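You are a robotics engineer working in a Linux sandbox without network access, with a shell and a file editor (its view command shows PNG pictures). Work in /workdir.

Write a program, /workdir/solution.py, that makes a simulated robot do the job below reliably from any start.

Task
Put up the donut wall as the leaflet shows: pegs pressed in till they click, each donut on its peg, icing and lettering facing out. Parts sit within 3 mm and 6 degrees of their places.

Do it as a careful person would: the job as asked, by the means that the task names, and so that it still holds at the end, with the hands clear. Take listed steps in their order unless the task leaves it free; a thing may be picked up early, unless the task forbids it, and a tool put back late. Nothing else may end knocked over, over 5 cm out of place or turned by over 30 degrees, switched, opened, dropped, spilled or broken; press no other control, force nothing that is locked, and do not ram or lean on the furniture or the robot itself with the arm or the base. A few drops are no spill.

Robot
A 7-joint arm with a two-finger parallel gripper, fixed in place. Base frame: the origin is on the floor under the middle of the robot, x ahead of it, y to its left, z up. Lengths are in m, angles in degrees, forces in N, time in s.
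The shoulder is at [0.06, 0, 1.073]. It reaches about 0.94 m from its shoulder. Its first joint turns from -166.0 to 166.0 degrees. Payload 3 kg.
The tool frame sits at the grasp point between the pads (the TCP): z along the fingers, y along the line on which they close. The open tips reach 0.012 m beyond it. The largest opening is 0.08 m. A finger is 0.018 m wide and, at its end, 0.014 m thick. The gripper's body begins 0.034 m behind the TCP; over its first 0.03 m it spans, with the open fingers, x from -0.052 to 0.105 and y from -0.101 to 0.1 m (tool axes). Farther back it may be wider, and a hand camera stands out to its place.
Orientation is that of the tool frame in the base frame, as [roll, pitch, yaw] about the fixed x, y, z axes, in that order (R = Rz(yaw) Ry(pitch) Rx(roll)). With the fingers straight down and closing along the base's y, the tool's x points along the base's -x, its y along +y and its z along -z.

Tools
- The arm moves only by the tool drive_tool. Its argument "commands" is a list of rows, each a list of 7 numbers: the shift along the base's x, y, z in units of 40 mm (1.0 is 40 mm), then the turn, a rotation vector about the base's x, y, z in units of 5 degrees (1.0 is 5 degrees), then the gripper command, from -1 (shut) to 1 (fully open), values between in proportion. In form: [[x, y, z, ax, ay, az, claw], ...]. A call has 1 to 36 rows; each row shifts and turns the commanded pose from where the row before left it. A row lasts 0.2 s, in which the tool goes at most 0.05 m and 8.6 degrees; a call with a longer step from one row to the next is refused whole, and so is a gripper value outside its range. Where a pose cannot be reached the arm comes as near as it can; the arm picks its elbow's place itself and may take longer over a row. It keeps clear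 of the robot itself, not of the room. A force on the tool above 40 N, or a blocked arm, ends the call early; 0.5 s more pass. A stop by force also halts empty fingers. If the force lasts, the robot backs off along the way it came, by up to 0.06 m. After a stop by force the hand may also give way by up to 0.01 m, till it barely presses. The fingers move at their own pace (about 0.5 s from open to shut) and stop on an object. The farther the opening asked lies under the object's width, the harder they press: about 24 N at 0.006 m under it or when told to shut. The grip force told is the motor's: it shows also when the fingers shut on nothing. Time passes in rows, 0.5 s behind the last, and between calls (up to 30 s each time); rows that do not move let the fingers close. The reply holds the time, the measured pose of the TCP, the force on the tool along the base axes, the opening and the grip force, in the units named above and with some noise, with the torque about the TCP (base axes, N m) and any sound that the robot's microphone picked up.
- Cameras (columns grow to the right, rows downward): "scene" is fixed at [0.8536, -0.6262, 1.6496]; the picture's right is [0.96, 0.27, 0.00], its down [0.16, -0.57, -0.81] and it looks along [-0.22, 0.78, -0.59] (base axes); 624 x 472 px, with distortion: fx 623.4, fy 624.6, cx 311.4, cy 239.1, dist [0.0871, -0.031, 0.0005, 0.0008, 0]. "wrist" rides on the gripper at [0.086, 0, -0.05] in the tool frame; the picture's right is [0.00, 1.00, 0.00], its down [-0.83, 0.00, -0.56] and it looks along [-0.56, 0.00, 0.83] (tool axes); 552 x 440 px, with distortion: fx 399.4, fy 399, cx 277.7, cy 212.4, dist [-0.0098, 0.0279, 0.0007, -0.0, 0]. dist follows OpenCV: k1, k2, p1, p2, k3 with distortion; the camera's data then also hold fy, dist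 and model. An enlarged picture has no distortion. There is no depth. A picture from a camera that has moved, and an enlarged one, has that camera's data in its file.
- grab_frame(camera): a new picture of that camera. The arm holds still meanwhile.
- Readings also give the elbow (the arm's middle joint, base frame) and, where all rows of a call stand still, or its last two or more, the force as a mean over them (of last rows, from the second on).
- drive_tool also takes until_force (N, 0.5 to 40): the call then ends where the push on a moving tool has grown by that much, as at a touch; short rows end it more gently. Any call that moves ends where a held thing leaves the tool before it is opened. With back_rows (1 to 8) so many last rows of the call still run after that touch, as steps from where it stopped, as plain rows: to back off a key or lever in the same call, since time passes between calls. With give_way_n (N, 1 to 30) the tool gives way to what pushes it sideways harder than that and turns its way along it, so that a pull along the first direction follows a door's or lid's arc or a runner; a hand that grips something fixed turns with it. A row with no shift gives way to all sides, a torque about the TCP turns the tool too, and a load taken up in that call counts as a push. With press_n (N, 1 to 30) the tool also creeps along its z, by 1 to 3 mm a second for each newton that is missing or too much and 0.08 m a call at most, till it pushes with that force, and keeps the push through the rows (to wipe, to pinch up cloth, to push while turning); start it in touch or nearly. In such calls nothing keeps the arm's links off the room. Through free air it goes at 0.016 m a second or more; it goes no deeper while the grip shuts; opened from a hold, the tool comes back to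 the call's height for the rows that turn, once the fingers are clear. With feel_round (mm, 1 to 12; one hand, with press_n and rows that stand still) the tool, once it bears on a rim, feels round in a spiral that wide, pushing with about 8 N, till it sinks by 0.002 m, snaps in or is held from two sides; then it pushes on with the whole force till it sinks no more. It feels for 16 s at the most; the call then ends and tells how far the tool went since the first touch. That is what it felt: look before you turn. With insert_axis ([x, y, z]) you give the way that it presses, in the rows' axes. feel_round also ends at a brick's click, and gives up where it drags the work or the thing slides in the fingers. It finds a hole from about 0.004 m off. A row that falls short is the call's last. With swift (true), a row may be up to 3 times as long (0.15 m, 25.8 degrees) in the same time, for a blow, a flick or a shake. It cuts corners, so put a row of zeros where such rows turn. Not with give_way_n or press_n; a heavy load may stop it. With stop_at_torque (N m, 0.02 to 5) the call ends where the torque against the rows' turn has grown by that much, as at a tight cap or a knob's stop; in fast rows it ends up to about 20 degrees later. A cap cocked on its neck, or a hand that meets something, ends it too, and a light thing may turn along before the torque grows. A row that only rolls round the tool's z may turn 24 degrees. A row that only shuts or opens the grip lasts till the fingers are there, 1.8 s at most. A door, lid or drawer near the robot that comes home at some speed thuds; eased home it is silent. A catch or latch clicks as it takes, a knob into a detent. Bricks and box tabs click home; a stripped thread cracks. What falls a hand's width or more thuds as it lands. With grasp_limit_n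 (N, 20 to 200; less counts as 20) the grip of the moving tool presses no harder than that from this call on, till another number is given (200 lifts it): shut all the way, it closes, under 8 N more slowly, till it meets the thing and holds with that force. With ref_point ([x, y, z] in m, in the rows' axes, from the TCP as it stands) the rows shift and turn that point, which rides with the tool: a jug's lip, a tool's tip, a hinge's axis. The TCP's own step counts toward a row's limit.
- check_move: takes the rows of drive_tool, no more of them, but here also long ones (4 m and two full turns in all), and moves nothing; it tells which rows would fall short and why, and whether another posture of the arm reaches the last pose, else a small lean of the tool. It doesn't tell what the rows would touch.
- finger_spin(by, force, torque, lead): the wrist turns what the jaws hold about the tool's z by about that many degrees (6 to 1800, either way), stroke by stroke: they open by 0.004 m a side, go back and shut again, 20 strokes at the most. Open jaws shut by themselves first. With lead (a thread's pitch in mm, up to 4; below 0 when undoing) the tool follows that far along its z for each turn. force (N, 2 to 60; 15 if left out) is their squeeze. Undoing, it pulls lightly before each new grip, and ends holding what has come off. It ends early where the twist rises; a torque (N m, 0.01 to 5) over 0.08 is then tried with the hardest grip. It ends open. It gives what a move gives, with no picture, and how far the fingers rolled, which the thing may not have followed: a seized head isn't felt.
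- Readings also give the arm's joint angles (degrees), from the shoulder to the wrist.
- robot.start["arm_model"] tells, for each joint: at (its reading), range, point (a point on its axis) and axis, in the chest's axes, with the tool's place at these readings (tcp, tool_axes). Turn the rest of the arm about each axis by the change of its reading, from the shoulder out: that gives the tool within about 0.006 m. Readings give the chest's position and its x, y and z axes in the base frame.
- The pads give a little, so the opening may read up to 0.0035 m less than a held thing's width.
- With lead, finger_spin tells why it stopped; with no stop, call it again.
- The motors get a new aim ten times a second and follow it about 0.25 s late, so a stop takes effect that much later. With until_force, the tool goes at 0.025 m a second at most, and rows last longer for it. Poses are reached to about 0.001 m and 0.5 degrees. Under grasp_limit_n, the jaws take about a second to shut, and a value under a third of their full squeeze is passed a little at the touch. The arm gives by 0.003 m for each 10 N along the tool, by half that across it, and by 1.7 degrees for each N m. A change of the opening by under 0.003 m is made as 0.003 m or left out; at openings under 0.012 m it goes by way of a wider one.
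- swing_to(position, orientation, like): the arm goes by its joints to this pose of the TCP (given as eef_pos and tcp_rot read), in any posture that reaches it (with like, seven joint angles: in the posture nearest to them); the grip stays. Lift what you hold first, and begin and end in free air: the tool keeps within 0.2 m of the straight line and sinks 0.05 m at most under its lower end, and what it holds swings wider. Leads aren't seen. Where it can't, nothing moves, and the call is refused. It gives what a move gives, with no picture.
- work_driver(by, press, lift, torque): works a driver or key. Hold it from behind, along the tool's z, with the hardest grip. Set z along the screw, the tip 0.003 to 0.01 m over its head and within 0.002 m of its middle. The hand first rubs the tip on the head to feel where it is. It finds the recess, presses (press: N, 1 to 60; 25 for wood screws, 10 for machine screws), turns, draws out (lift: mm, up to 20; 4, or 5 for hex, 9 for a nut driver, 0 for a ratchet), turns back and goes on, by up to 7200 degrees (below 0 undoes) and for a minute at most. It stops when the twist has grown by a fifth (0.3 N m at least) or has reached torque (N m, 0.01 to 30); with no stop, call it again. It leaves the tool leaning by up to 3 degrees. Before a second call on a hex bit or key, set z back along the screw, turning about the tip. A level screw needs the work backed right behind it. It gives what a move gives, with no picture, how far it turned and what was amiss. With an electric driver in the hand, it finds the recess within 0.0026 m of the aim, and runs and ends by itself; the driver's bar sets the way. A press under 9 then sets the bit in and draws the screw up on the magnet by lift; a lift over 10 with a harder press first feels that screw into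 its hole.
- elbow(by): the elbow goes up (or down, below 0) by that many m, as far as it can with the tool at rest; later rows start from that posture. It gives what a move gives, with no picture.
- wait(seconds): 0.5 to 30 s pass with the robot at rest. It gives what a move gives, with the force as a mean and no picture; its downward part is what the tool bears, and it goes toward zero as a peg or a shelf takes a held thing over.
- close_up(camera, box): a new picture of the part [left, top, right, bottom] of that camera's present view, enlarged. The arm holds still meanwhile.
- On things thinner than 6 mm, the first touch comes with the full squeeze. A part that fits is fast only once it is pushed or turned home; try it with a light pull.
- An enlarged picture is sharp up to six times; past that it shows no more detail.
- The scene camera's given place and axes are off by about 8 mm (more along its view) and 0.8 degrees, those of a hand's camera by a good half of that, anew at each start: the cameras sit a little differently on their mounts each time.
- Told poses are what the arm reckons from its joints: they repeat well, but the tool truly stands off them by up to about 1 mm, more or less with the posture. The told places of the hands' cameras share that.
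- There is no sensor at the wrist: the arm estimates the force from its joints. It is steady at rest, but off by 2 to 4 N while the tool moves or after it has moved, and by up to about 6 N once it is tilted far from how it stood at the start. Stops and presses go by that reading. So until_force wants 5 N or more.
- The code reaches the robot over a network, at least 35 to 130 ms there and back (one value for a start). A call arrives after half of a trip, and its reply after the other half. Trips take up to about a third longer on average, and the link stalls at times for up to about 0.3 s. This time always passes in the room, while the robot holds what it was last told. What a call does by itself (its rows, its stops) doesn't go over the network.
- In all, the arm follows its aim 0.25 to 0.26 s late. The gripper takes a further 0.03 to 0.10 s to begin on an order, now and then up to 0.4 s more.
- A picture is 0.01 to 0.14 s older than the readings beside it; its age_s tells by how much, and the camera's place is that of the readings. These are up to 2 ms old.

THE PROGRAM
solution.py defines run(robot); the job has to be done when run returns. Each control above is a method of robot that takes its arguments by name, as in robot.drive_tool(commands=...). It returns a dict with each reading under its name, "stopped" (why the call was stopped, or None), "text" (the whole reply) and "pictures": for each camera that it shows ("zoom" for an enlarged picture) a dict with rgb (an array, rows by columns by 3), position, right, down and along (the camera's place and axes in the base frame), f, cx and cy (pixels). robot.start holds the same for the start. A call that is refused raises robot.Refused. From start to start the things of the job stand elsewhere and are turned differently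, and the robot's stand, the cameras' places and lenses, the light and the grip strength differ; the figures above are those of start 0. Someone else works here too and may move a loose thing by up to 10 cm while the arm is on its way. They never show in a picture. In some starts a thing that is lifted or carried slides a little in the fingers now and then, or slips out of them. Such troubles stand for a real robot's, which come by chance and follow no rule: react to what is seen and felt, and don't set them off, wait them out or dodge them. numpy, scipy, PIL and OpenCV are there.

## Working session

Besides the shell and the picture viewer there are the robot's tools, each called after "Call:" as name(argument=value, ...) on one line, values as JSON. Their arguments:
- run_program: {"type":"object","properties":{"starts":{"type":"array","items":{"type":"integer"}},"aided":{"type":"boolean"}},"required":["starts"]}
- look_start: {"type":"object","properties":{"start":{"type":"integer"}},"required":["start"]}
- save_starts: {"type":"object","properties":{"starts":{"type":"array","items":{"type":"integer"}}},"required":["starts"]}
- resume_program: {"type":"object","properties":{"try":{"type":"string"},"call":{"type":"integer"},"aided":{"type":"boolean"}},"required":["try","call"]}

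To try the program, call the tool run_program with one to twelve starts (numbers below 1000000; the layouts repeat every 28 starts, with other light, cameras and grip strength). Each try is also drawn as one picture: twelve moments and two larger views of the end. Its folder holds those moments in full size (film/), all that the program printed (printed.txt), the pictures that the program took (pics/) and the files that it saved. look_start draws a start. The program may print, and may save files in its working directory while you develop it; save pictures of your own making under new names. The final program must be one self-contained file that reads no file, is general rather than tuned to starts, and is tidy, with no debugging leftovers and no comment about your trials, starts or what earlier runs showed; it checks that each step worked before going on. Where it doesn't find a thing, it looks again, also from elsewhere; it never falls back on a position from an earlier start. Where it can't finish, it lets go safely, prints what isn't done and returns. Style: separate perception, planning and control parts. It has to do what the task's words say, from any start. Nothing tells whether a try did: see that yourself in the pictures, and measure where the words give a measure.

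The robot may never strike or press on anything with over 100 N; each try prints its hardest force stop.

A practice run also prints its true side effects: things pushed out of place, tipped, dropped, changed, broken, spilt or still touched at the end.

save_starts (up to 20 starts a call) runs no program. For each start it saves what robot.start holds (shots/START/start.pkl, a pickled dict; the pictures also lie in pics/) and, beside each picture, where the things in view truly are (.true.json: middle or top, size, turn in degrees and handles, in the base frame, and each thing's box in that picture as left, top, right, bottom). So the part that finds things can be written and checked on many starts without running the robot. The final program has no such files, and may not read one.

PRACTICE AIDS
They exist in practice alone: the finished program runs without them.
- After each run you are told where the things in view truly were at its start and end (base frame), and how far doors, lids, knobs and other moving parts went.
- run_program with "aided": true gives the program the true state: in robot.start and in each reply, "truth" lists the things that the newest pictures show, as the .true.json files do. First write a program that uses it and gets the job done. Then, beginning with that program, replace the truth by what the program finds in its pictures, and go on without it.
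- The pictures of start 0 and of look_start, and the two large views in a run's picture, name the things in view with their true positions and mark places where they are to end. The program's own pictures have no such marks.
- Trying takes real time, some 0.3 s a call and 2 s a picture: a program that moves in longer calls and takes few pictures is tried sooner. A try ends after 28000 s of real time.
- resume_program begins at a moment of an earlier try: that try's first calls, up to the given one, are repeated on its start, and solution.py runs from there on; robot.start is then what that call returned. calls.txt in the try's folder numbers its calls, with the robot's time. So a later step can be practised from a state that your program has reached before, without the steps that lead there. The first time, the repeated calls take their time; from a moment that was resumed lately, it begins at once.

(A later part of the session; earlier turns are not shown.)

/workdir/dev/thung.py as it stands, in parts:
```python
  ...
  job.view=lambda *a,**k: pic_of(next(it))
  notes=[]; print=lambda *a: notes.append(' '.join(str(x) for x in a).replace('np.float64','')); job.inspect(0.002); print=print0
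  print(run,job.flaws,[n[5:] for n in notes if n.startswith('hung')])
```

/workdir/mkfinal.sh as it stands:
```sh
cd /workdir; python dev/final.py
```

```bash
cd /workdir && for r in 233 5; do echo "=== $r"; grep '^##' runs/070_start$r/log.txt | grep -v 'board \|sign \|LIES.*ring\|lies there' | sed 's/np.float64//g' | cut -c1-100 | uniq -c | head -50; done
```

```text
=== 233
      1 ## wall [ 0.8 -1.3 -3.6] [0.2 0.1 0. ]
      1 ## wall [ 1.3 -3.7 -0.9] [ 0.4 -0.   0.1]
      1 ## peg True [ 3.1  0.2 -3.7]
      1 ## wall [ 1.4 -3.5 -0.8] [ 0.3 -0.   0. ]
      1 ## peg False [-0.8 -2.  -0. ]
      1 ## wall [ 1.6 -3.9 -1. ] [ 0.3 -0.1  0.1]
      1 ## peg True [-2.9 -1.3 -6.5]
      1 ## wall [ 0.3 -4.1 -3.7] [ 0.1 -0.1 -0.1]
      1 ## peg True [ 0.8  0.8 -3.5]
      1 ## INJECT [-0.227  0.131  0.116] 0
      1 ## press peg: it slipped out of the fingers
      1 ## LIES donut peg [-0.224  0.155  0.022] tilt 90
      1 ## located [0.2988 0.4785 0.76  ] [((0.86), (0.51)), ((0.6), (0.51))]
      1 ## press peg: the peg had to be set down anew first
      1 ## located [0.2351 0.6282 0.7444] [((0.67), (0.38)), ((0.82), (0.39))]
      1 ## wall [ 0.3 -2.6  0.8] [0.6 0.5 0.2]
      1 ## peg True [ 0.5 -0.3 -0.8]
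      1 ## INJECT [-0.181  0.196  0.125] 0
      1 ## press peg: it slipped out of the fingers
      1 ## located [0.2924 0.5515 0.7866] [((0.77), (0.44)), ((0.85), (0.36))]
      1 ## press peg: no peg was found within reach
      1 ## wall [-0.7 -4.8 -2.2] [-0.1  0.3 -0.2]
      1 ## peg True [ 1.1  0.6 -1.6]
      1 ## located [0.2929 0.5505 0.747 ] [((0.7), (0.41)), ((0.8), (0.3))]
      1 ## INJECT [-0.186  0.164  0.105] 0
      1 ## press peg: it slipped out of the fingers
      1 ## LIES donut peg [-0.19   0.193  0.017] tilt 121
      1 ## located [0.2975 0.5359 0.7628] [((0.85), (0.4)), ((0.62), (0.42))]
      1 ## press peg: the peg had to be set down anew first
      1 ## located [0.2277 0.6114 0.7448] [((0.74), (0.34)), ((0.82), (0.41))]
      1 ## wall [-1.5 -3.7 -2.8] [ 0.3  0.3 -0. ]
      1 ## peg True [ 0.4  1.8 -3.1]
      1 ## END:  ['donut 1 (pink) is not hung', 'donut 2 (brown) is not hung', 'donut 3 (white) is not hung'
=== 5
      1 ## wall [ 0.1 -1.5 -0.1] [0.1 0.2 0.1]
      1 ## wall [ 0.4 -2.7 -0.4] [ 0.1 -0.2 -0.2]
      1 ## peg True [-0.1  0.1 -5.7]
      1 ## wall [ 0.3 -2.4  0.1] [ 0.1 -0.3 -0.2]
      1 ## peg True [-1.1 -0.2 -6.8]
      1 ## wall [ 0.3  0.1 -0.5] [ 0.2 -0.4 -0.1]
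      1 ## peg True [-0.8 -0.3 -6.4]
      1 ## INJECT [-0.111  0.216  0.122] 0
      1 ## press peg: it slipped out of the fingers
      1 ## LIES donut peg [-0.09   0.203  0.022] tilt 90
      1 ## wall [-1.7 -1.5  1.5] [0.4 0.6 0.2]
      1 ## peg True [-0.1 -0.8 -4.3]
      1 ## INJECT [-0.198  0.256  0.119] 0
      1 ## press peg: it slipped out of the fingers
      1 ## LIES donut peg [-0.245  0.272  0.006] tilt 90
      1 ## LIES donut peg [-0.09   0.203  0.022] tilt 90
      1 ## located [0.2581 0.5421 0.771 ] [((0.67), (0.12)), ((0.54), (0.14))]
      1 ## located [0.1289 0.4927 0.7478] [((0.87), (0.48)), ((0.67), (0.47))]
      1 ## wall [-1.  -1.2  2.1] [0.2 0.2 0. ]
      1 ## peg True [-0.6 -0.3 -3. ]
      2 ## press peg: the peg is not where it was
      1 ## located [0.2564 0.5433 0.7641] [((0.89), (0.49)), ((0.62), (0.47))]
      1 ## press peg: the peg had to be set down anew first
      1 ## located [0.2813 0.4667 0.7475] [((0.64), (0.48)), ((0.78), (0.52))]
      1 ## INJECT [-0.167  0.11   0.091] 0
      1 ## press peg: it slipped out of the fingers
      1 ## LIES donut peg [-0.157  0.135  0.006] tilt 90
      1 ## located [0.2679 0.4675 0.7475] [((0.83), (0.51)), ((0.66), (0.5))]
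      1 ## wall [-1.1 -1.2  1.2] [ 0.1  0.1 -0. ]
      1 ## peg True [-0.   0.4 -4.4]
      1 ## END:  ['donut 1 (pink) is not hung', 'donut 2 (brown) is not hung', 'donut 3 (white) is not hung'
```

```bash
cd /workdir && sh mkfinal.sh && cp solution.py dev/final_071.py && rm -rf src_071 && cp -r src src_071 && grep -c "DEV" solution.py; python -m pyflakes solution.py 2>/dev/null | head; diff dev/final_048.py solution.py | grep -c '^[<>]'
```

```text
unused numpy 17
2747 lines; longest 120
0
83
```

Call:
run_program(starts=[233,241])

```text
start 233: the program ran to its end; ended at 923 s after 609 calls; force stops 0; side effects: none; picture: runs/071_start233/film.png
truly, at the start (base frame, m): peg board middle [0.18, 0.734, 0.856], turned 47.0 degrees; donut sign middle [0.525, 0.76, 0.761], turned -48.0 degrees; pink ring donut middle [0.724, 0.136, 0.756], turned 18.0 degrees; brown ring donut middle [0.451, 0.3, 0.75], turned -32.0 degrees; white ring donut middle [0.425, 0.398, 0.75], turned -132.0 degrees; white ring donut middle [0.585, 0.223, 0.757], turned 33.0 degrees; pink ring donut middle [0.523, 0.368, 0.75], turned -92.0 degrees; brown ring donut middle [0.695, 0.276, 0.757], turned 120.0 degrees; donut peg middle [0.278, 0.493, 0.773], turned -43.0 degrees; donut peg middle [0.311, 0.527, 0.773], turned -43.0 degrees; donut peg middle [0.344, 0.562, 0.773], turned -43.0 degrees; donut peg middle [0.313, 0.46, 0.773], turned -43.0 degrees; donut peg middle [0.346, 0.494, 0.773], turned -43.0 degrees; donut peg middle [0.379, 0.529, 0.773], turned -43.0 degrees
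truly, at the end (base frame, m): peg board middle [0.556, 0.534, 0.856], turned -45.0 degrees; donut sign middle [0.555, 0.534, 0.969], turned -45.0 degrees; pink ring donut middle [0.54, 0.52, 0.828], turned -48.0 degrees; brown ring donut middle [0.6, 0.457, 0.828], turned 135.0 degrees; white ring donut middle [0.6, 0.458, 0.902], turned -138.0 degrees; white ring donut middle [0.48, 0.578, 0.828], turned 133.0 degrees; pink ring donut middle [0.479, 0.578, 0.903], turned -67.0 degrees; brown ring donut middle [0.54, 0.518, 0.903], turned -41.0 degrees; donut peg middle [0.6, 0.458, 0.831], turned 135.0 degrees; donut peg middle [0.599, 0.457, 0.905], turned 135.0 degrees; donut peg middle [0.48, 0.578, 0.906], turned -99.0 degrees; donut peg middle [0.54, 0.518, 0.905], turned 55.0 degrees; donut peg middle [0.539, 0.519, 0.83], turned 134.0 degrees; donut peg middle [0.48, 0.578, 0.83], turned -50.0 degrees; marble foot middle [0.559, 0.537, 0.756], turned -45.0 degrees; peg holder middle [0.326, 0.511, 0.748], turned -43.0 degrees
put up board: the board is not where it was
hang donut: it slipped out of the fingers
The donut wall is up.

start 241: the program ran to its end; ended at 697 s after 501 calls; force stops 0; side effects: none; picture: runs/071_start241/film.png
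truly, at the start (base frame, m): peg board middle [0.42, 0.651, 0.856], turned 64.0 degrees; donut sign middle [0.497, 0.526, 0.761], turned -6.0 degrees; pink ring donut middle [0.897, -0.008, 0.755], turned -47.0 degrees; brown ring donut middle [0.616, 0.206, 0.75], turned -105.0 degrees; white ring donut middle [0.762, 0.061, 0.757], turned 116.0 degrees; white ring donut middle [0.829, -0.138, 0.75], turned 155.0 degrees; pink ring donut middle [0.558, 0.134, 0.75], turned -140.0 degrees; brown ring donut middle [0.809, -0.029, 0.757], turned -104.0 degrees; donut peg middle [0.418, 0.314, 0.773], turned -56.0 degrees; donut peg middle [0.457, 0.341, 0.773], turned -56.0 degrees; donut peg middle [0.497, 0.368, 0.773], turned -56.0 degrees; donut peg middle [0.445, 0.274, 0.773], turned -56.0 degrees; donut peg middle [0.484, 0.301, 0.773], turned -56.0 degrees; donut peg middle [0.524, 0.328, 0.773], turned -56.0 degrees; peg holder middle [0.471, 0.321, 0.748], turned -56.0 degrees; marble foot middle [0.7, 0.325, 0.756], turned -45.0 degrees
truly, at the end (base frame, m): peg board middle [0.696, 0.323, 0.856], turned -45.0 degrees; donut sign middle [0.697, 0.322, 0.969], turned -45.0 degrees; pink ring donut middle [0.68, 0.306, 0.828], turned 130.0 degrees; brown ring donut middle [0.741, 0.247, 0.828], turned 138.0 degrees; white ring donut middle [0.74, 0.245, 0.903], turned -45.0 degrees; white ring donut middle [0.621, 0.367, 0.828], turned -44.0 degrees; pink ring donut middle [0.62, 0.367, 0.903], turned -46.0 degrees; brown ring donut middle [0.681, 0.307, 0.903], turned 137.0 degrees; donut peg middle [0.62, 0.367, 0.906], turned 135.0 degrees; donut peg middle [0.74, 0.247, 0.906], turned 135.0 degrees; donut peg middle [0.68, 0.307, 0.905], turned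 135.0 degrees; donut peg middle [0.62, 0.367, 0.831], turned 131.0 degrees; donut peg middle [0.68, 0.307, 0.831], turned 134.0 degrees; donut peg middle [0.741, 0.247, 0.831], turned 134.0 degrees; marble foot middle [0.7, 0.325, 0.756], turned -45.0 degrees; peg holder middle [0.469, 0.321, 0.748], turned -57.0 degrees
hang donut: it slipped out of the fingers
The donut wall is up.
```

Call:
run_program(starts=[244,245,246,247,248,249,250,251,252,253,254,255])

```text
start 244: the program ran to its end; ended at 829 s after 556 calls; force stops 0; side effects: none; picture: runs/072_start244/film.png
truly, at the start (base frame, m): peg board middle [0.22, 0.703, 0.856], turned 58.0 degrees; donut sign middle [0.576, 0.658, 0.761], turned 76.0 degrees; pink ring donut middle [0.467, 0.354, 0.75], turned -176.0 degrees; brown ring donut middle [0.777, 0.126, 0.756], turned -109.0 degrees; white ring donut middle [0.706, 0.19, 0.757], turned 49.0 degrees; white ring donut middle [0.659, 0.282, 0.756], turned 177.0 degrees; pink ring donut middle [0.326, 0.388, 0.75], turned -135.0 degrees; brown ring donut middle [0.633, 0.032, 0.753], turned -125.0 degrees; donut peg middle [0.199, 0.517, 0.773], turned -54.0 degrees; donut peg middle [0.237, 0.545, 0.773], turned -54.0 degrees; donut peg middle [0.276, 0.573, 0.773], turned -54.0 degrees; donut peg middle [0.227, 0.478, 0.773], turned -54.0 degrees; donut peg middle [0.266, 0.506, 0.773], turned -54.0 degrees; donut peg middle [0.304, 0.535, 0.773], turned -54.0 degrees; marble foot middle [0.559, 0.467, 0.756], turned -45.0 degrees; slate platter middle [0.699, 0.182, 0.743], turned -41.0 degrees
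truly, at the end (base frame, m): peg board middle [0.555, 0.463, 0.856], turned -45.0 degrees; donut sign middle [0.554, 0.462, 0.969], turned -45.0 degrees; pink ring donut middle [0.538, 0.446, 0.828], turned -44.0 degrees; brown ring donut middle [0.599, 0.387, 0.828], turned 131.0 degrees; white ring donut middle [0.479, 0.507, 0.828], turned 128.0 degrees; white ring donut middle [0.598, 0.386, 0.903], turned 151.0 degrees; pink ring donut middle [0.479, 0.507, 0.902], turned 133.0 degrees; brown ring donut middle [0.539, 0.447, 0.903], turned 142.0 degrees; donut peg middle [0.479, 0.507, 0.905], turned -85.0 degrees; donut peg middle [0.598, 0.386, 0.905], turned -46.0 degrees; donut peg middle [0.539, 0.446, 0.905], turned 135.0 degrees; donut peg middle [0.479, 0.507, 0.83], turned -106.0 degrees; donut peg middle [0.539, 0.447, 0.83], turned 137.0 degrees; donut peg middle [0.599, 0.387, 0.83], turned 134.0 degrees; marble foot middle [0.559, 0.467, 0.756], turned -45.0 degrees; peg holder middle [0.252, 0.522, 0.748], turned -55.0 degrees
hang donut: it slipped out of the fingers
hang donut: the donut had to be laid out first
The donut wall is up.

start 245: the program ran to its end; ended at 771 s after 509 calls; force stops 0; side effects: none; picture: runs/072_start245/film.png
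truly, at the start (base frame, m): peg board middle [0.203, 0.766, 0.856], turned 57.0 degrees; donut sign middle [0.324, 0.537, 0.761], turned 10.0 degrees; pink ring donut middle [0.668, 0.3, 0.757], turned -147.0 degrees; brown ring donut middle [0.442, 0.446, 0.75], turned 101.0 degrees; white ring donut middle [0.753, 0.4, 0.757], turned -10.0 degrees; white ring donut middle [0.834, 0.299, 0.757], turned 150.0 degrees; pink ring donut middle [0.591, 0.138, 0.75], turned -135.0 degrees; brown ring donut middle [0.782, 0.226, 0.756], turned -110.0 degrees; donut peg middle [0.246, 0.666, 0.773], turned -43.0 degrees; donut peg middle [0.278, 0.702, 0.773], turned -43.0 degrees; donut peg middle [0.311, 0.737, 0.773], turned -43.0 degrees; donut peg middle [0.281, 0.634, 0.773], turned -43.0 degrees; donut peg middle [0.314, 0.669, 0.773], turned -43.0 degrees; donut peg middle [0.346, 0.704, 0.773], turned -43.0 degrees
truly, at the end (base frame, m): peg board middle [0.556, 0.534, 0.856], turned -45.0 degrees; donut sign middle [0.556, 0.533, 0.969], turned -45.0 degrees; pink ring donut middle [0.541, 0.518, 0.828], turned -46.0 degrees; brown ring donut middle [0.54, 0.517, 0.903], turned -38.0 degrees; white ring donut middle [0.6, 0.459, 0.903], turned 129.0 degrees; white ring donut middle [0.48, 0.577, 0.827], turned -48.0 degrees; pink ring donut middle [0.48, 0.578, 0.903], turned 147.0 degrees; brown ring donut middle [0.6, 0.457, 0.828], turned -47.0 degrees; donut peg middle [0.54, 0.517, 0.905], turned 135.0 degrees; donut peg middle [0.6, 0.457, 0.905], turned -45.0 degrees; donut peg middle [0.48, 0.578, 0.905], turned -115.0 degrees; donut peg middle [0.54, 0.518, 0.83], turned -92.0 degrees; donut peg middle [0.6, 0.457, 0.83], turned 135.0 degrees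; donut peg middle [0.48, 0.578, 0.83], turned -88.0 degrees; marble foot middle [0.559, 0.537, 0.756], turned -45.0 degrees; slate platter middle [0.706, 0.29, 0.743], turned -47.0 degrees
hang donut: the donut is not where it was
The donut wall is up.

start 246: the program ran to its end; ended at 771 s after 497 calls; force stops 0; side effects: none; picture: runs/072_start246/film.png
truly, at the start (base frame, m): peg board middle [0.728, 0.265, 0.856], turned 21.0 degrees; donut sign middle [0.879, 0.068, 0.761], turned 150.0 degrees; pink ring donut middle [0.703, -0.316, 0.75], turned -91.0 degrees; brown ring donut middle [0.614, -0.292, 0.75], turned -71.0 degrees; white ring donut middle [0.723, -0.471, 0.757], turned 19.0 degrees; white ring donut middle [0.683, -0.573, 0.754], turned -90.0 degrees; pink ring donut middle [0.617, -0.415, 0.757], turned -68.0 degrees; brown ring donut middle [0.602, -0.119, 0.75], turned -165.0 degrees; donut peg middle [0.64, 0.124, 0.773], turned -67.0 degrees; donut peg middle [0.684, 0.142, 0.773], turned -67.0 degrees; donut peg middle [0.728, 0.161, 0.773], turned -67.0 degrees; donut peg middle [0.659, 0.079, 0.773], turned -67.0 degrees; donut peg middle [0.703, 0.098, 0.773], turned -67.0 degrees; donut peg middle [0.747, 0.117, 0.773], turned -67.0 degrees; peg holder middle [0.694, 0.12, 0.748], turned -67.0 degrees; board holder middle [0.728, 0.265, 0.757], turned -69.0 degrees
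truly, at the end (base frame, m): peg board middle [0.82, -0.164, 0.856], turned -90.0 degrees; donut sign middle [0.818, -0.164, 0.969], turned -90.0 degrees; pink ring donut middle [0.798, -0.164, 0.828], turned 92.0 degrees; brown ring donut middle [0.798, -0.249, 0.828], turned 89.0 degrees; white ring donut middle [0.797, -0.249, 0.903], turned -87.0 degrees; white ring donut middle [0.799, -0.079, 0.828], turned -94.0 degrees; pink ring donut middle [0.797, -0.079, 0.903], turned 90.0 degrees; brown ring donut middle [0.797, -0.164, 0.903], turned -102.0 degrees; donut peg middle [0.797, -0.164, 0.905], turned 90.0 degrees; donut peg middle [0.797, -0.249, 0.905], turned 90.0 degrees; donut peg middle [0.797, -0.079, 0.905], turned 90.0 degrees; donut peg middle [0.797, -0.249, 0.83], turned 87.0 degrees; donut peg middle [0.797, -0.164, 0.831], turned 89.0 degrees; donut peg middle [0.797, -0.079, 0.83], turned 32.0 degrees; marble foot middle [0.825, -0.165, 0.756], turned -90.0 degrees; peg holder middle [0.693, 0.119, 0.748], turned -67.0 degrees
hang donut: the donut had to be laid out first
The donut wall is up.

start 247: the program ran to its end; ended at 835 s after 554 calls; force stops 0; side effects: none; picture: runs/072_start247/film.png
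truly, at the start (base frame, m): peg board middle [0.35, 0.802, 0.856], turned 50.0 degrees; donut sign middle [0.563, 0.454, 0.761], turned 134.0 degrees; pink ring donut middle [0.637, 0.33, 0.75], turned -142.0 degrees; brown ring donut middle [0.424, 0.469, 0.75], turned 4.0 degrees; white ring donut middle [0.791, 0.377, 0.755], turned 160.0 degrees; white ring donut middle [0.841, 0.277, 0.757], turned 70.0 degrees; pink ring donut middle [0.715, 0.271, 0.757], turned 39.0 degrees; brown ring donut middle [0.845, 0.145, 0.755], turned -105.0 degrees; donut peg middle [0.335, 0.582, 0.773], turned -20.0 degrees; donut peg middle [0.351, 0.627, 0.773], turned -20.0 degrees; donut peg middle [0.368, 0.673, 0.773], turned -20.0 degrees; donut peg middle [0.38, 0.566, 0.773], turned -20.0 degrees; donut peg middle [0.396, 0.611, 0.773], turned -20.0 degrees; donut peg middle [0.413, 0.656, 0.773], turned -20.0 degrees; slate platter middle [0.773, 0.218, 0.743], turned -47.0 degrees
truly, at the end (base frame, m): peg board middle [0.626, 0.533, 0.856], turned -45.0 degrees; donut sign middle [0.626, 0.531, 0.969], turned -45.0 degrees; pink ring donut middle [0.55, 0.576, 0.903], turned -45.0 degrees; brown ring donut middle [0.61, 0.516, 0.903], turned 136.0 degrees; white ring donut middle [0.671, 0.457, 0.902], turned -44.0 degrees; white ring donut middle [0.551, 0.577, 0.828], turned -44.0 degrees; pink ring donut middle [0.611, 0.517, 0.828], turned 128.0 degrees; brown ring donut middle [0.671, 0.457, 0.827], turned 134.0 degrees; donut peg middle [0.55, 0.577, 0.831], turned 135.0 degrees; donut peg middle [0.67, 0.456, 0.905], turned 135.0 degrees; donut peg middle [0.61, 0.516, 0.905], turned -98.0 degrees; donut peg middle [0.67, 0.457, 0.83], turned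 132.0 degrees; donut peg middle [0.611, 0.517, 0.83], turned 137.0 degrees; donut peg middle [0.55, 0.576, 0.905], turned 135.0 degrees; marble foot middle [0.629, 0.537, 0.756], turned -45.0 degrees; peg holder middle [0.375, 0.619, 0.748], turned -20.0 degrees
press peg: it slipped out of the fingers
hang donut: the donut had to be laid out first
The donut wall is up.

start 248: the program ran to its end; ended at 637 s after 426 calls; force stops 0; side effects: none; picture: runs/072_start248/film.png
truly, at the start (base frame, m): peg board middle [0.198, 0.814, 0.856], turned 57.0 degrees; donut sign middle [0.342, 0.576, 0.761], turned -90.0 degrees; pink ring donut middle [0.521, 0.313, 0.757], turned -45.0 degrees; brown ring donut middle [0.691, 0.289, 0.757], turned 7.0 degrees; white ring donut middle [0.73, 0.452, 0.757], turned -106.0 degrees; white ring donut middle [0.778, 0.31, 0.757], turned 24.0 degrees; pink ring donut middle [0.628, 0.394, 0.757], turned 97.0 degrees; brown ring donut middle [0.466, 0.409, 0.75], turned 171.0 degrees; donut peg middle [0.181, 0.658, 0.773], turned -52.0 degrees; donut peg middle [0.219, 0.687, 0.773], turned -52.0 degrees; donut peg middle [0.257, 0.716, 0.773], turned -52.0 degrees; donut peg middle [0.21, 0.62, 0.773], turned -52.0 degrees; donut peg middle [0.248, 0.649, 0.773], turned -52.0 degrees; donut peg middle [0.286, 0.678, 0.773], turned -52.0 degrees
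truly, at the end (base frame, m): peg board middle [0.556, 0.604, 0.856], turned -45.0 degrees; donut sign middle [0.555, 0.603, 0.969], turned -45.0 degrees; pink ring donut middle [0.479, 0.648, 0.903], turned 133.0 degrees; brown ring donut middle [0.6, 0.527, 0.828], turned 135.0 degrees; white ring donut middle [0.48, 0.649, 0.828], turned -83.0 degrees; white ring donut middle [0.599, 0.527, 0.903], turned 132.0 degrees; pink ring donut middle [0.54, 0.588, 0.828], turned 131.0 degrees; brown ring donut middle [0.539, 0.587, 0.903], turned -45.0 degrees; donut peg middle [0.6, 0.527, 0.905], turned 135.0 degrees; donut peg middle [0.479, 0.648, 0.906], turned 135.0 degrees; donut peg middle [0.539, 0.588, 0.906], turned 135.0 degrees; donut peg middle [0.48, 0.648, 0.831], turned -140.0 degrees; donut peg middle [0.54, 0.588, 0.831], turned -47.0 degrees; donut peg middle [0.6, 0.528, 0.831], turned -47.0 degrees; marble foot middle [0.559, 0.608, 0.756], turned -45.0 degrees; peg holder middle [0.234, 0.667, 0.748], turned -53.0 degrees
The donut wall is up.

start 249: the program ran to its end; ended at 901 s after 578 calls; force stops 0; side effects: none; picture: runs/072_start249/film.png
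truly, at the start (base frame, m): peg board middle [0.226, 0.761, 0.856], turned 20.0 degrees; donut sign middle [0.512, 0.738, 0.761], turned -76.0 degrees; pink ring donut middle [0.392, 0.41, 0.75], turned -43.0 degrees; brown ring donut middle [0.816, 0.144, 0.754], turned -57.0 degrees; white ring donut middle [0.714, 0.037, 0.757], turned 168.0 degrees; white ring donut middle [0.754, 0.203, 0.757], turned -48.0 degrees; pink ring donut middle [0.338, 0.352, 0.75], turned -163.0 degrees; brown ring donut middle [0.877, 0.219, 0.75], turned 43.0 degrees; donut peg middle [0.313, 0.543, 0.773], turned -44.0 degrees; donut peg middle [0.347, 0.577, 0.773], turned -44.0 degrees; donut peg middle [0.38, 0.612, 0.773], turned -44.0 degrees; donut peg middle [0.348, 0.509, 0.773], turned -44.0 degrees; donut peg middle [0.381, 0.544, 0.773], turned -44.0 degrees; donut peg middle [0.414, 0.579, 0.773], turned -44.0 degrees; marble foot middle [0.559, 0.467, 0.756], turned -45.0 degrees; slate platter middle [0.703, 0.178, 0.743], turned -33.0 degrees
truly, at the end (base frame, m): peg board middle [0.555, 0.464, 0.856], turned -45.0 degrees; donut sign middle [0.555, 0.463, 0.969], turned -45.0 degrees; pink ring donut middle [0.539, 0.448, 0.828], turned 137.0 degrees; brown ring donut middle [0.54, 0.449, 0.903], turned -49.0 degrees; white ring donut middle [0.599, 0.388, 0.903], turned -47.0 degrees; white ring donut middle [0.48, 0.508, 0.828], turned 135.0 degrees; pink ring donut middle [0.48, 0.508, 0.903], turned -45.0 degrees; brown ring donut middle [0.6, 0.388, 0.828], turned -43.0 degrees; donut peg middle [0.479, 0.508, 0.83], turned 135.0 degrees; donut peg middle [0.539, 0.448, 0.905], turned 135.0 degrees; donut peg middle [0.599, 0.388, 0.905], turned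 141.0 degrees; donut peg middle [0.599, 0.388, 0.831], turned 134.0 degrees; donut peg middle [0.539, 0.448, 0.831], turned 135.0 degrees; donut peg middle [0.479, 0.508, 0.906], turned -43.0 degrees; marble foot middle [0.559, 0.467, 0.756], turned -45.0 degrees; peg holder middle [0.364, 0.559, 0.748], turned -44.0 degrees
hang donut: it slipped out of the fingers
hang donut: the donut had to be laid out first
The donut wall is up.

start 250: the program ran to its end; ended at 673 s after 424 calls; force stops 0; side effects: none; picture: runs/072_start250/film.png
truly, at the start (base frame, m): peg board middle [0.14, 0.753, 0.856], turned 46.0 degrees; donut sign middle [0.384, 0.752, 0.761], turned 32.0 degrees; pink ring donut middle [0.472, 0.377, 0.75], turned 144.0 degrees; brown ring donut middle [0.293, 0.437, 0.75], turned 47.0 degrees; white ring donut middle [0.733, 0.343, 0.757], turned -170.0 degrees; white ring donut middle [0.724, 0.174, 0.75], turned -122.0 degrees; pink ring donut middle [0.427, 0.229, 0.75], turned 43.0 degrees; brown ring donut middle [0.58, 0.323, 0.757], turned -4.0 degrees; donut peg middle [0.146, 0.567, 0.773], turned -17.0 degrees; donut peg middle [0.16, 0.613, 0.773], turned -17.0 degrees; donut peg middle [0.175, 0.658, 0.773], turned -17.0 degrees; donut peg middle [0.192, 0.553, 0.773], turned -17.0 degrees; donut peg middle [0.206, 0.598, 0.773], turned -17.0 degrees; donut peg middle [0.221, 0.644, 0.773], turned -17.0 degrees; peg holder middle [0.183, 0.605, 0.748], turned -17.0 degrees
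truly, at the end (base frame, m): peg board middle [0.485, 0.534, 0.856], turned -45.0 degrees; donut sign middle [0.484, 0.533, 0.969], turned -44.0 degrees; pink ring donut middle [0.47, 0.518, 0.828], turned -45.0 degrees; brown ring donut middle [0.469, 0.518, 0.903], turned -38.0 degrees; white ring donut middle [0.41, 0.579, 0.828], turned -46.0 degrees; white ring donut middle [0.529, 0.458, 0.903], turned -46.0 degrees; pink ring donut middle [0.409, 0.578, 0.903], turned 130.0 degrees; brown ring donut middle [0.528, 0.458, 0.828], turned 136.0 degrees; donut peg middle [0.409, 0.578, 0.831], turned 135.0 degrees; donut peg middle [0.408, 0.577, 0.905], turned 135.0 degrees; donut peg middle [0.529, 0.457, 0.905], turned 135.0 degrees; donut peg middle [0.529, 0.458, 0.831], turned 134.0 degrees; donut peg middle [0.469, 0.518, 0.83], turned 137.0 degrees; donut peg middle [0.468, 0.517, 0.905], turned 48.0 degrees; marble foot middle [0.488, 0.537, 0.756], turned -45.0 degrees; peg holder middle [0.184, 0.606, 0.748], turned -17.0 degrees
The donut wall is up.

start 251: the program ran to its end; ended at 758 s after 510 calls; force stops 0; side effects: none; picture: runs/072_start251/film.png
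truly, at the start (base frame, m): peg board middle [0.286, 0.83, 0.856], turned 37.0 degrees; donut sign middle [0.376, 0.465, 0.761], turned 68.0 degrees; pink ring donut middle [0.636, 0.093, 0.75], turned 141.0 degrees; brown ring donut middle [0.551, 0.267, 0.75], turned 51.0 degrees; white ring donut middle [0.8, 0.355, 0.757], turned 60.0 degrees; white ring donut middle [0.904, 0.219, 0.75], turned 56.0 degrees; pink ring donut middle [0.756, 0.067, 0.754], turned -47.0 degrees; brown ring donut middle [0.457, 0.39, 0.75], turned 176.0 degrees; donut peg middle [0.297, 0.654, 0.773], turned -67.0 degrees; donut peg middle [0.341, 0.673, 0.773], turned -67.0 degrees; donut peg middle [0.386, 0.692, 0.773], turned -67.0 degrees; donut peg middle [0.316, 0.61, 0.773], turned -67.0 degrees; donut peg middle [0.36, 0.629, 0.773], turned -67.0 degrees; donut peg middle [0.404, 0.648, 0.773], turned -67.0 degrees; marble foot middle [0.594, 0.502, 0.756], turned -45.0 degrees; peg holder middle [0.351, 0.651, 0.748], turned -67.0 degrees
truly, at the end (base frame, m): peg board middle [0.59, 0.5, 0.856], turned -45.0 degrees; donut sign middle [0.59, 0.499, 0.969], turned -45.0 degrees; pink ring donut middle [0.514, 0.543, 0.903], turned -45.0 degrees; brown ring donut middle [0.634, 0.423, 0.828], turned 134.0 degrees; white ring donut middle [0.633, 0.422, 0.903], turned -45.0 degrees; white ring donut middle [0.515, 0.544, 0.828], turned 135.0 degrees; pink ring donut middle [0.574, 0.484, 0.828], turned 143.0 degrees; brown ring donut middle [0.574, 0.483, 0.902], turned -86.0 degrees; donut peg middle [0.514, 0.544, 0.905], turned -105.0 degrees; donut peg middle [0.634, 0.423, 0.906], turned -45.0 degrees; donut peg middle [0.574, 0.483, 0.905], turned 135.0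 degrees; donut peg middle [0.514, 0.544, 0.831], turned -98.0 degrees; donut peg middle [0.574, 0.484, 0.831], turned 137.0 degrees; donut peg middle [0.634, 0.423, 0.831], turned 135.0 degrees; marble foot middle [0.594, 0.502, 0.756], turned -45.0 degrees; peg holder middle [0.351, 0.65, 0.748], turned -67.0 degrees
hang donut: the donut had to be laid out first
The donut wall is up.

start 252: the program ran to its end; ended at 772 s after 491 calls; force stops 0; side effects: none; picture: runs/072_start252/film.png
truly, at the start (base frame, m): peg board middle [0.288, 0.704, 0.856], turned 53.0 degrees; donut sign middle [0.388, 0.487, 0.761], turned -115.0 degrees; pink ring donut middle [0.651, 0.188, 0.757], turned -165.0 degrees; brown ring donut middle [0.484, 0.397, 0.75], turned 59.0 degrees; white ring donut middle [0.552, 0.312, 0.75], turned 124.0 degrees; white ring donut middle [0.888, 0.199, 0.755], turned 115.0 degrees; pink ring donut middle [0.749, 0.347, 0.756], turned 39.0 degrees; brown ring donut middle [0.772, 0.106, 0.757], turned -83.0 degrees; donut peg middle [0.26, 0.556, 0.773], turned -45.0 degrees; donut peg middle [0.294, 0.59, 0.773], turned -45.0 degrees; donut peg middle [0.328, 0.624, 0.773], turned -45.0 degrees; donut peg middle [0.294, 0.522, 0.773], turned -45.0 degrees; donut peg middle [0.328, 0.556, 0.773], turned -45.0 degrees; donut peg middle [0.362, 0.59, 0.773], turned -45.0 degrees
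truly, at the end (base frame, m): peg board middle [0.59, 0.499, 0.856], turned -45.0 degrees; donut sign middle [0.589, 0.498, 0.969], turned -45.0 degrees; pink ring donut middle [0.514, 0.544, 0.903], turned 135.0 degrees; brown ring donut middle [0.573, 0.483, 0.903], turned 133.0 degrees; white ring donut middle [0.633, 0.422, 0.903], turned -44.0 degrees; white ring donut middle [0.514, 0.544, 0.828], turned -46.0 degrees; pink ring donut middle [0.574, 0.483, 0.828], turned 135.0 degrees; brown ring donut middle [0.634, 0.423, 0.828], turned 137.0 degrees; donut peg middle [0.634, 0.423, 0.905], turned -109.0 degrees; donut peg middle [0.573, 0.483, 0.906], turned 135.0 degrees; donut peg middle [0.514, 0.543, 0.905], turned -124.0 degrees; donut peg middle [0.514, 0.543, 0.831], turned -133.0 degrees; donut peg middle [0.634, 0.423, 0.831], turned 134.0 degrees; donut peg middle [0.574, 0.483, 0.831], turned -131.0 degrees; marble foot middle [0.594, 0.502, 0.756], turned -45.0 degrees; peg holder middle [0.31, 0.572, 0.748], turned -45.0 degrees
hang donut: the donut had to be laid out first
hang donut: the donut had to be laid out first
The donut wall is up.

start 253: the program ran to its end; ended at 792 s after 543 calls; force stops 0; side effects: none; picture: runs/072_start253/film.png
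truly, at the start (base frame, m): peg board middle [0.268, 0.648, 0.856], turned 73.0 degrees; donut sign middle [0.45, 0.383, 0.761], turned 55.0 degrees; pink ring donut middle [0.616, 0.108, 0.75], turned -158.0 degrees; brown ring donut middle [0.544, 0.21, 0.75], turned 102.0 degrees; white ring donut middle [0.555, 0.352, 0.75], turned -109.0 degrees; white ring donut middle [0.857, 0.29, 0.756], turned 139.0 degrees; pink ring donut middle [0.78, -0.002, 0.75], turned -151.0 degrees; brown ring donut middle [0.721, 0.256, 0.756], turned -131.0 degrees; donut peg middle [0.343, 0.438, 0.773], turned -43.0 degrees; donut peg middle [0.376, 0.473, 0.773], turned -43.0 degrees; donut peg middle [0.408, 0.508, 0.773], turned -43.0 degrees; donut peg middle [0.379, 0.405, 0.773], turned -43.0 degrees; donut peg middle [0.411, 0.44, 0.773], turned -43.0 degrees; donut peg middle [0.444, 0.476, 0.773], turned -43.0 degrees; board holder middle [0.268, 0.648, 0.757], turned -17.0 degrees; peg holder middle [0.394, 0.457, 0.748], turned -43.0 degrees
truly, at the end (base frame, m): peg board middle [0.626, 0.464, 0.856], turned -45.0 degrees; donut sign middle [0.626, 0.464, 0.969], turned -45.0 degrees; pink ring donut middle [0.549, 0.508, 0.903], turned -52.0 degrees; brown ring donut middle [0.61, 0.449, 0.902], turned -46.0 degrees; white ring donut middle [0.67, 0.388, 0.903], turned -58.0 degrees; white ring donut middle [0.549, 0.507, 0.828], turned 139.0 degrees; pink ring donut middle [0.609, 0.448, 0.827], turned 137.0 degrees; brown ring donut middle [0.669, 0.388, 0.828], turned -43.0 degrees; donut peg middle [0.67, 0.388, 0.906], turned -97.0 degrees; donut peg middle [0.61, 0.448, 0.905], turned 135.0 degrees; donut peg middle [0.549, 0.508, 0.905], turned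 135.0 degrees; donut peg middle [0.67, 0.388, 0.831], turned 134.0 degrees; donut peg middle [0.61, 0.448, 0.83], turned 137.0 degrees; donut peg middle [0.549, 0.508, 0.831], turned -49.0 degrees; marble foot middle [0.629, 0.467, 0.756], turned -45.0 degrees; peg holder middle [0.392, 0.457, 0.748], turned -43.0 degrees
hang donut: the donut had to be laid out first
hang donut: it slipped out of the fingers
The donut wall is up.

start 254: the program ran to its end; ended at 937 s after 551 calls; force stops 0; side effects: none; picture: runs/072_start254/film.png
truly, at the start (base frame, m): peg board middle [0.198, 0.799, 0.856], turned 54.0 degrees; donut sign middle [0.273, 0.677, 0.761], turned 139.0 degrees; pink ring donut middle [0.412, 0.243, 0.75], turned -178.0 degrees; brown ring donut middle [0.517, 0.179, 0.757], turned 157.0 degrees; white ring donut middle [0.395, 0.424, 0.75], turned 110.0 degrees; white ring donut middle [0.809, 0.257, 0.755], turned 10.0 degrees; pink ring donut middle [0.716, 0.301, 0.757], turned -75.0 degrees; brown ring donut middle [0.718, 0.167, 0.757], turned -26.0 degrees; donut peg middle [0.209, 0.473, 0.773], turned -17.0 degrees; donut peg middle [0.223, 0.519, 0.773], turned -17.0 degrees; donut peg middle [0.237, 0.565, 0.773], turned -17.0 degrees; donut peg middle [0.255, 0.459, 0.773], turned -17.0 degrees; donut peg middle [0.269, 0.505, 0.773], turned -17.0 degrees; donut peg middle [0.283, 0.551, 0.773], turned -17.0 degrees; peg holder middle [0.246, 0.512, 0.748], turned -17.0 degrees
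truly, at the end (base frame, m): peg board middle [0.519, 0.499, 0.856], turned -45.0 degrees; donut sign middle [0.518, 0.498, 0.969], turned -45.0 degrees; pink ring donut middle [0.443, 0.543, 0.903], turned -48.0 degrees; brown ring donut middle [0.503, 0.483, 0.903], turned -45.0 degrees; white ring donut middle [0.563, 0.423, 0.903], turned -45.0 degrees; white ring donut middle [0.443, 0.543, 0.828], turned 89.0 degrees; pink ring donut middle [0.503, 0.483, 0.828], turned -47.0 degrees; brown ring donut middle [0.563, 0.422, 0.828], turned 134.0 degrees; donut peg middle [0.503, 0.483, 0.905], turned 135.0 degrees; donut peg middle [0.563, 0.423, 0.905], turned -45.0 degrees; donut peg middle [0.442, 0.543, 0.905], turned -92.0 degrees; donut peg middle [0.563, 0.423, 0.831], turned 136.0 degrees; donut peg middle [0.503, 0.483, 0.831], turned 136.0 degrees; donut peg middle [0.443, 0.543, 0.831], turned -94.0 degrees; marble foot middle [0.523, 0.502, 0.756], turned -45.0 degrees; peg holder middle [0.244, 0.512, 0.748], turned -18.0 degrees
hang donut: it slipped out of the fingers
hang donut: found no way to lay the donut out
hang donut: found no way to lay the donut out
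hang donut: the donut had to be laid out first
The donut wall is up.

start 255: the program ran to its end; ended at 863 s after 587 calls; force stops 0; side effects: none; picture: runs/072_start255/film.png
truly, at the start (base frame, m): peg board middle [0.328, 0.576, 0.856], turned 25.0 degrees; donut sign middle [0.435, 0.193, 0.761], turned -48.0 degrees; pink ring donut middle [0.615, 0.025, 0.75], turned 102.0 degrees; brown ring donut middle [0.819, 0.127, 0.755], turned 104.0 degrees; white ring donut middle [0.905, -0.076, 0.75], turned 44.0 degrees; white ring donut middle [0.843, -0.026, 0.757], turned -132.0 degrees; pink ring donut middle [0.781, -0.177, 0.754], turned -65.0 degrees; brown ring donut middle [0.515, 0.103, 0.75], turned 172.0 degrees; donut peg middle [0.276, 0.347, 0.773], turned -48.0 degrees; donut peg middle [0.311, 0.379, 0.773], turned -48.0 degrees; donut peg middle [0.347, 0.411, 0.773], turned -48.0 degrees; donut peg middle [0.308, 0.311, 0.773], turned -48.0 degrees; donut peg middle [0.344, 0.344, 0.773], turned -48.0 degrees; donut peg middle [0.379, 0.376, 0.773], turned -48.0 degrees; peg holder middle [0.328, 0.361, 0.748], turned -48.0 degrees; board holder middle [0.328, 0.576, 0.757], turned -65.0 degrees
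truly, at the end (base frame, m): peg board middle [0.626, 0.251, 0.856], turned -45.0 degrees; donut sign middle [0.625, 0.25, 0.969], turned -45.0 degrees; pink ring donut middle [0.55, 0.295, 0.903], turned -43.0 degrees; brown ring donut middle [0.669, 0.175, 0.828], turned -46.0 degrees; white ring donut middle [0.55, 0.295, 0.828], turned -45.0 degrees; white ring donut middle [0.669, 0.175, 0.903], turned 135.0 degrees; pink ring donut middle [0.61, 0.235, 0.828], turned 132.0 degrees; brown ring donut middle [0.61, 0.236, 0.903], turned -46.0 degrees; donut peg middle [0.549, 0.295, 0.905], turned 136.0 degrees; donut peg middle [0.609, 0.235, 0.905], turned 135.0 degrees; donut peg middle [0.55, 0.295, 0.83], turned 134.0 degrees; donut peg middle [0.669, 0.175, 0.906], turned -49.0 degrees; donut peg middle [0.609, 0.235, 0.831], turned 135.0 degrees; donut peg middle [0.67, 0.175, 0.831], turned 134.0 degrees; marble foot middle [0.629, 0.254, 0.756], turned -45.0 degrees; peg holder middle [0.328, 0.36, 0.748], turned -47.0 degrees
press peg: it slipped out of the fingers
press peg: it slipped out of the fingers
press peg: it slipped out of the fingers
press peg: the peg had to be set down anew first
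hang donut: the donut had to be laid out first
The donut wall is up.
```

```bash
cd /workdir; ls runs | tail -20; ls runs/072_start244 runs/072_start244/pics | head -80; diff solution.py dev/final_071.py && echo same; wc -l solution.py
```

```text
069_start12
069_start233
069_start241
069_start5
070_start233
070_start5
071_start233
071_start241
072_start244
072_start245
072_start246
072_start247
072_start248
072_start249
072_start250
072_start251
072_start252
072_start253
072_start254
072_start255
runs/072_start244:
calls.txt
film
film.png
pics
printed.txt
solution.py

runs/072_start244/pics:
000_scene.json
000_scene.png
000_wrist.json
000_wrist.png
003_wrist.json
003_wrist.png
006_wrist.json
006_wrist.png
008_wrist.json
008_wrist.png
011_wrist.json
011_wrist.png
013_wrist.json
013_wrist.png
017_wrist.json
017_wrist.png
021_wrist.json
021_wrist.png
024_wrist.json
024_wrist.png
027_wrist.json
027_wrist.png
031_wrist.json
031_wrist.png
035_wrist.json
035_wrist.png
052_wrist.json
052_wrist.png
063_wrist.json
063_wrist.png
080_wrist.json
080_wrist.png
083_wrist.json
083_wrist.png
085_wrist.json
085_wrist.png
101_wrist.json
101_wrist.png
103_wrist.json
103_wrist.png
105_wrist.json
105_wrist.png
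108_wrist.json
108_wrist.png
121_wrist.json
121_wrist.png
133_wrist.json
133_wrist.png
144_wrist.json
144_wrist.png
156_wrist.json
156_wrist.png
169_wrist.json
169_wrist.png
180_wrist.json
180_wrist.png
193_wrist.json
193_wrist.png
205_wrist.json
205_wrist.png
217_wrist.json
217_wrist.png
231_wrist.json
231_wrist.png
242_wrist.json
242_wrist.png
252_wrist.json
252_wrist.png
255_wrist.json
255_wrist.png
257_wrist.json
same
2747 solution.py
```

```bash
cd /workdir; cat > dev/mont_end.py <<'E'
import glob, cv2, numpy as np, sys
runs = sorted(glob.glob('runs/071_*')) + sorted(glob.glob('runs/072_*'))
ims=[]
for r in runs:
    p = sorted(glob.glob(r+'/pics/*_wrist.png'), key=lambda s:int(s.split('/')[-1].split('_')[0]))[-1]
    im = cv2.imread(p)
    cv2.putText(im, r.split('_')[-1]+' '+p.split('/')[-1][:4], (5,20), cv2.FONT_HERSHEY_SIMPLEX, .7, (0,0,255),2)
    ims.append(im)
for k,(a,b) in enumerate([(0,6),(6,12),(12,14)]):
    sub = ims[a:b]
    while len(sub)%3: sub.append(np.zeros_like(ims[0]))
    rows=[np.hstack(sub[i:i+3]) for i in range(0,len(sub),3)]
    cv2.imwrite(f'dev/end_mont{k}.png', np.vstack(rows))
E
python dev/mont_end.py; ls runs/072_start244/film; tail -30 runs/072_start244/printed.txt; for r in runs/07[12]_*; do cmp $r/solution.py solution.py; done
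```

```text
00_0s.png
01_35s.png
02_66s.png
03_104s.png
04_150s.png
05_207s.png
06_259s.png
07_357s.png
08_493s.png
09_646s.png
10_726s.png
11_829s.png
hang donut: it slipped out of the fingers
hang donut: the donut had to be laid out first
The donut wall is up.
```

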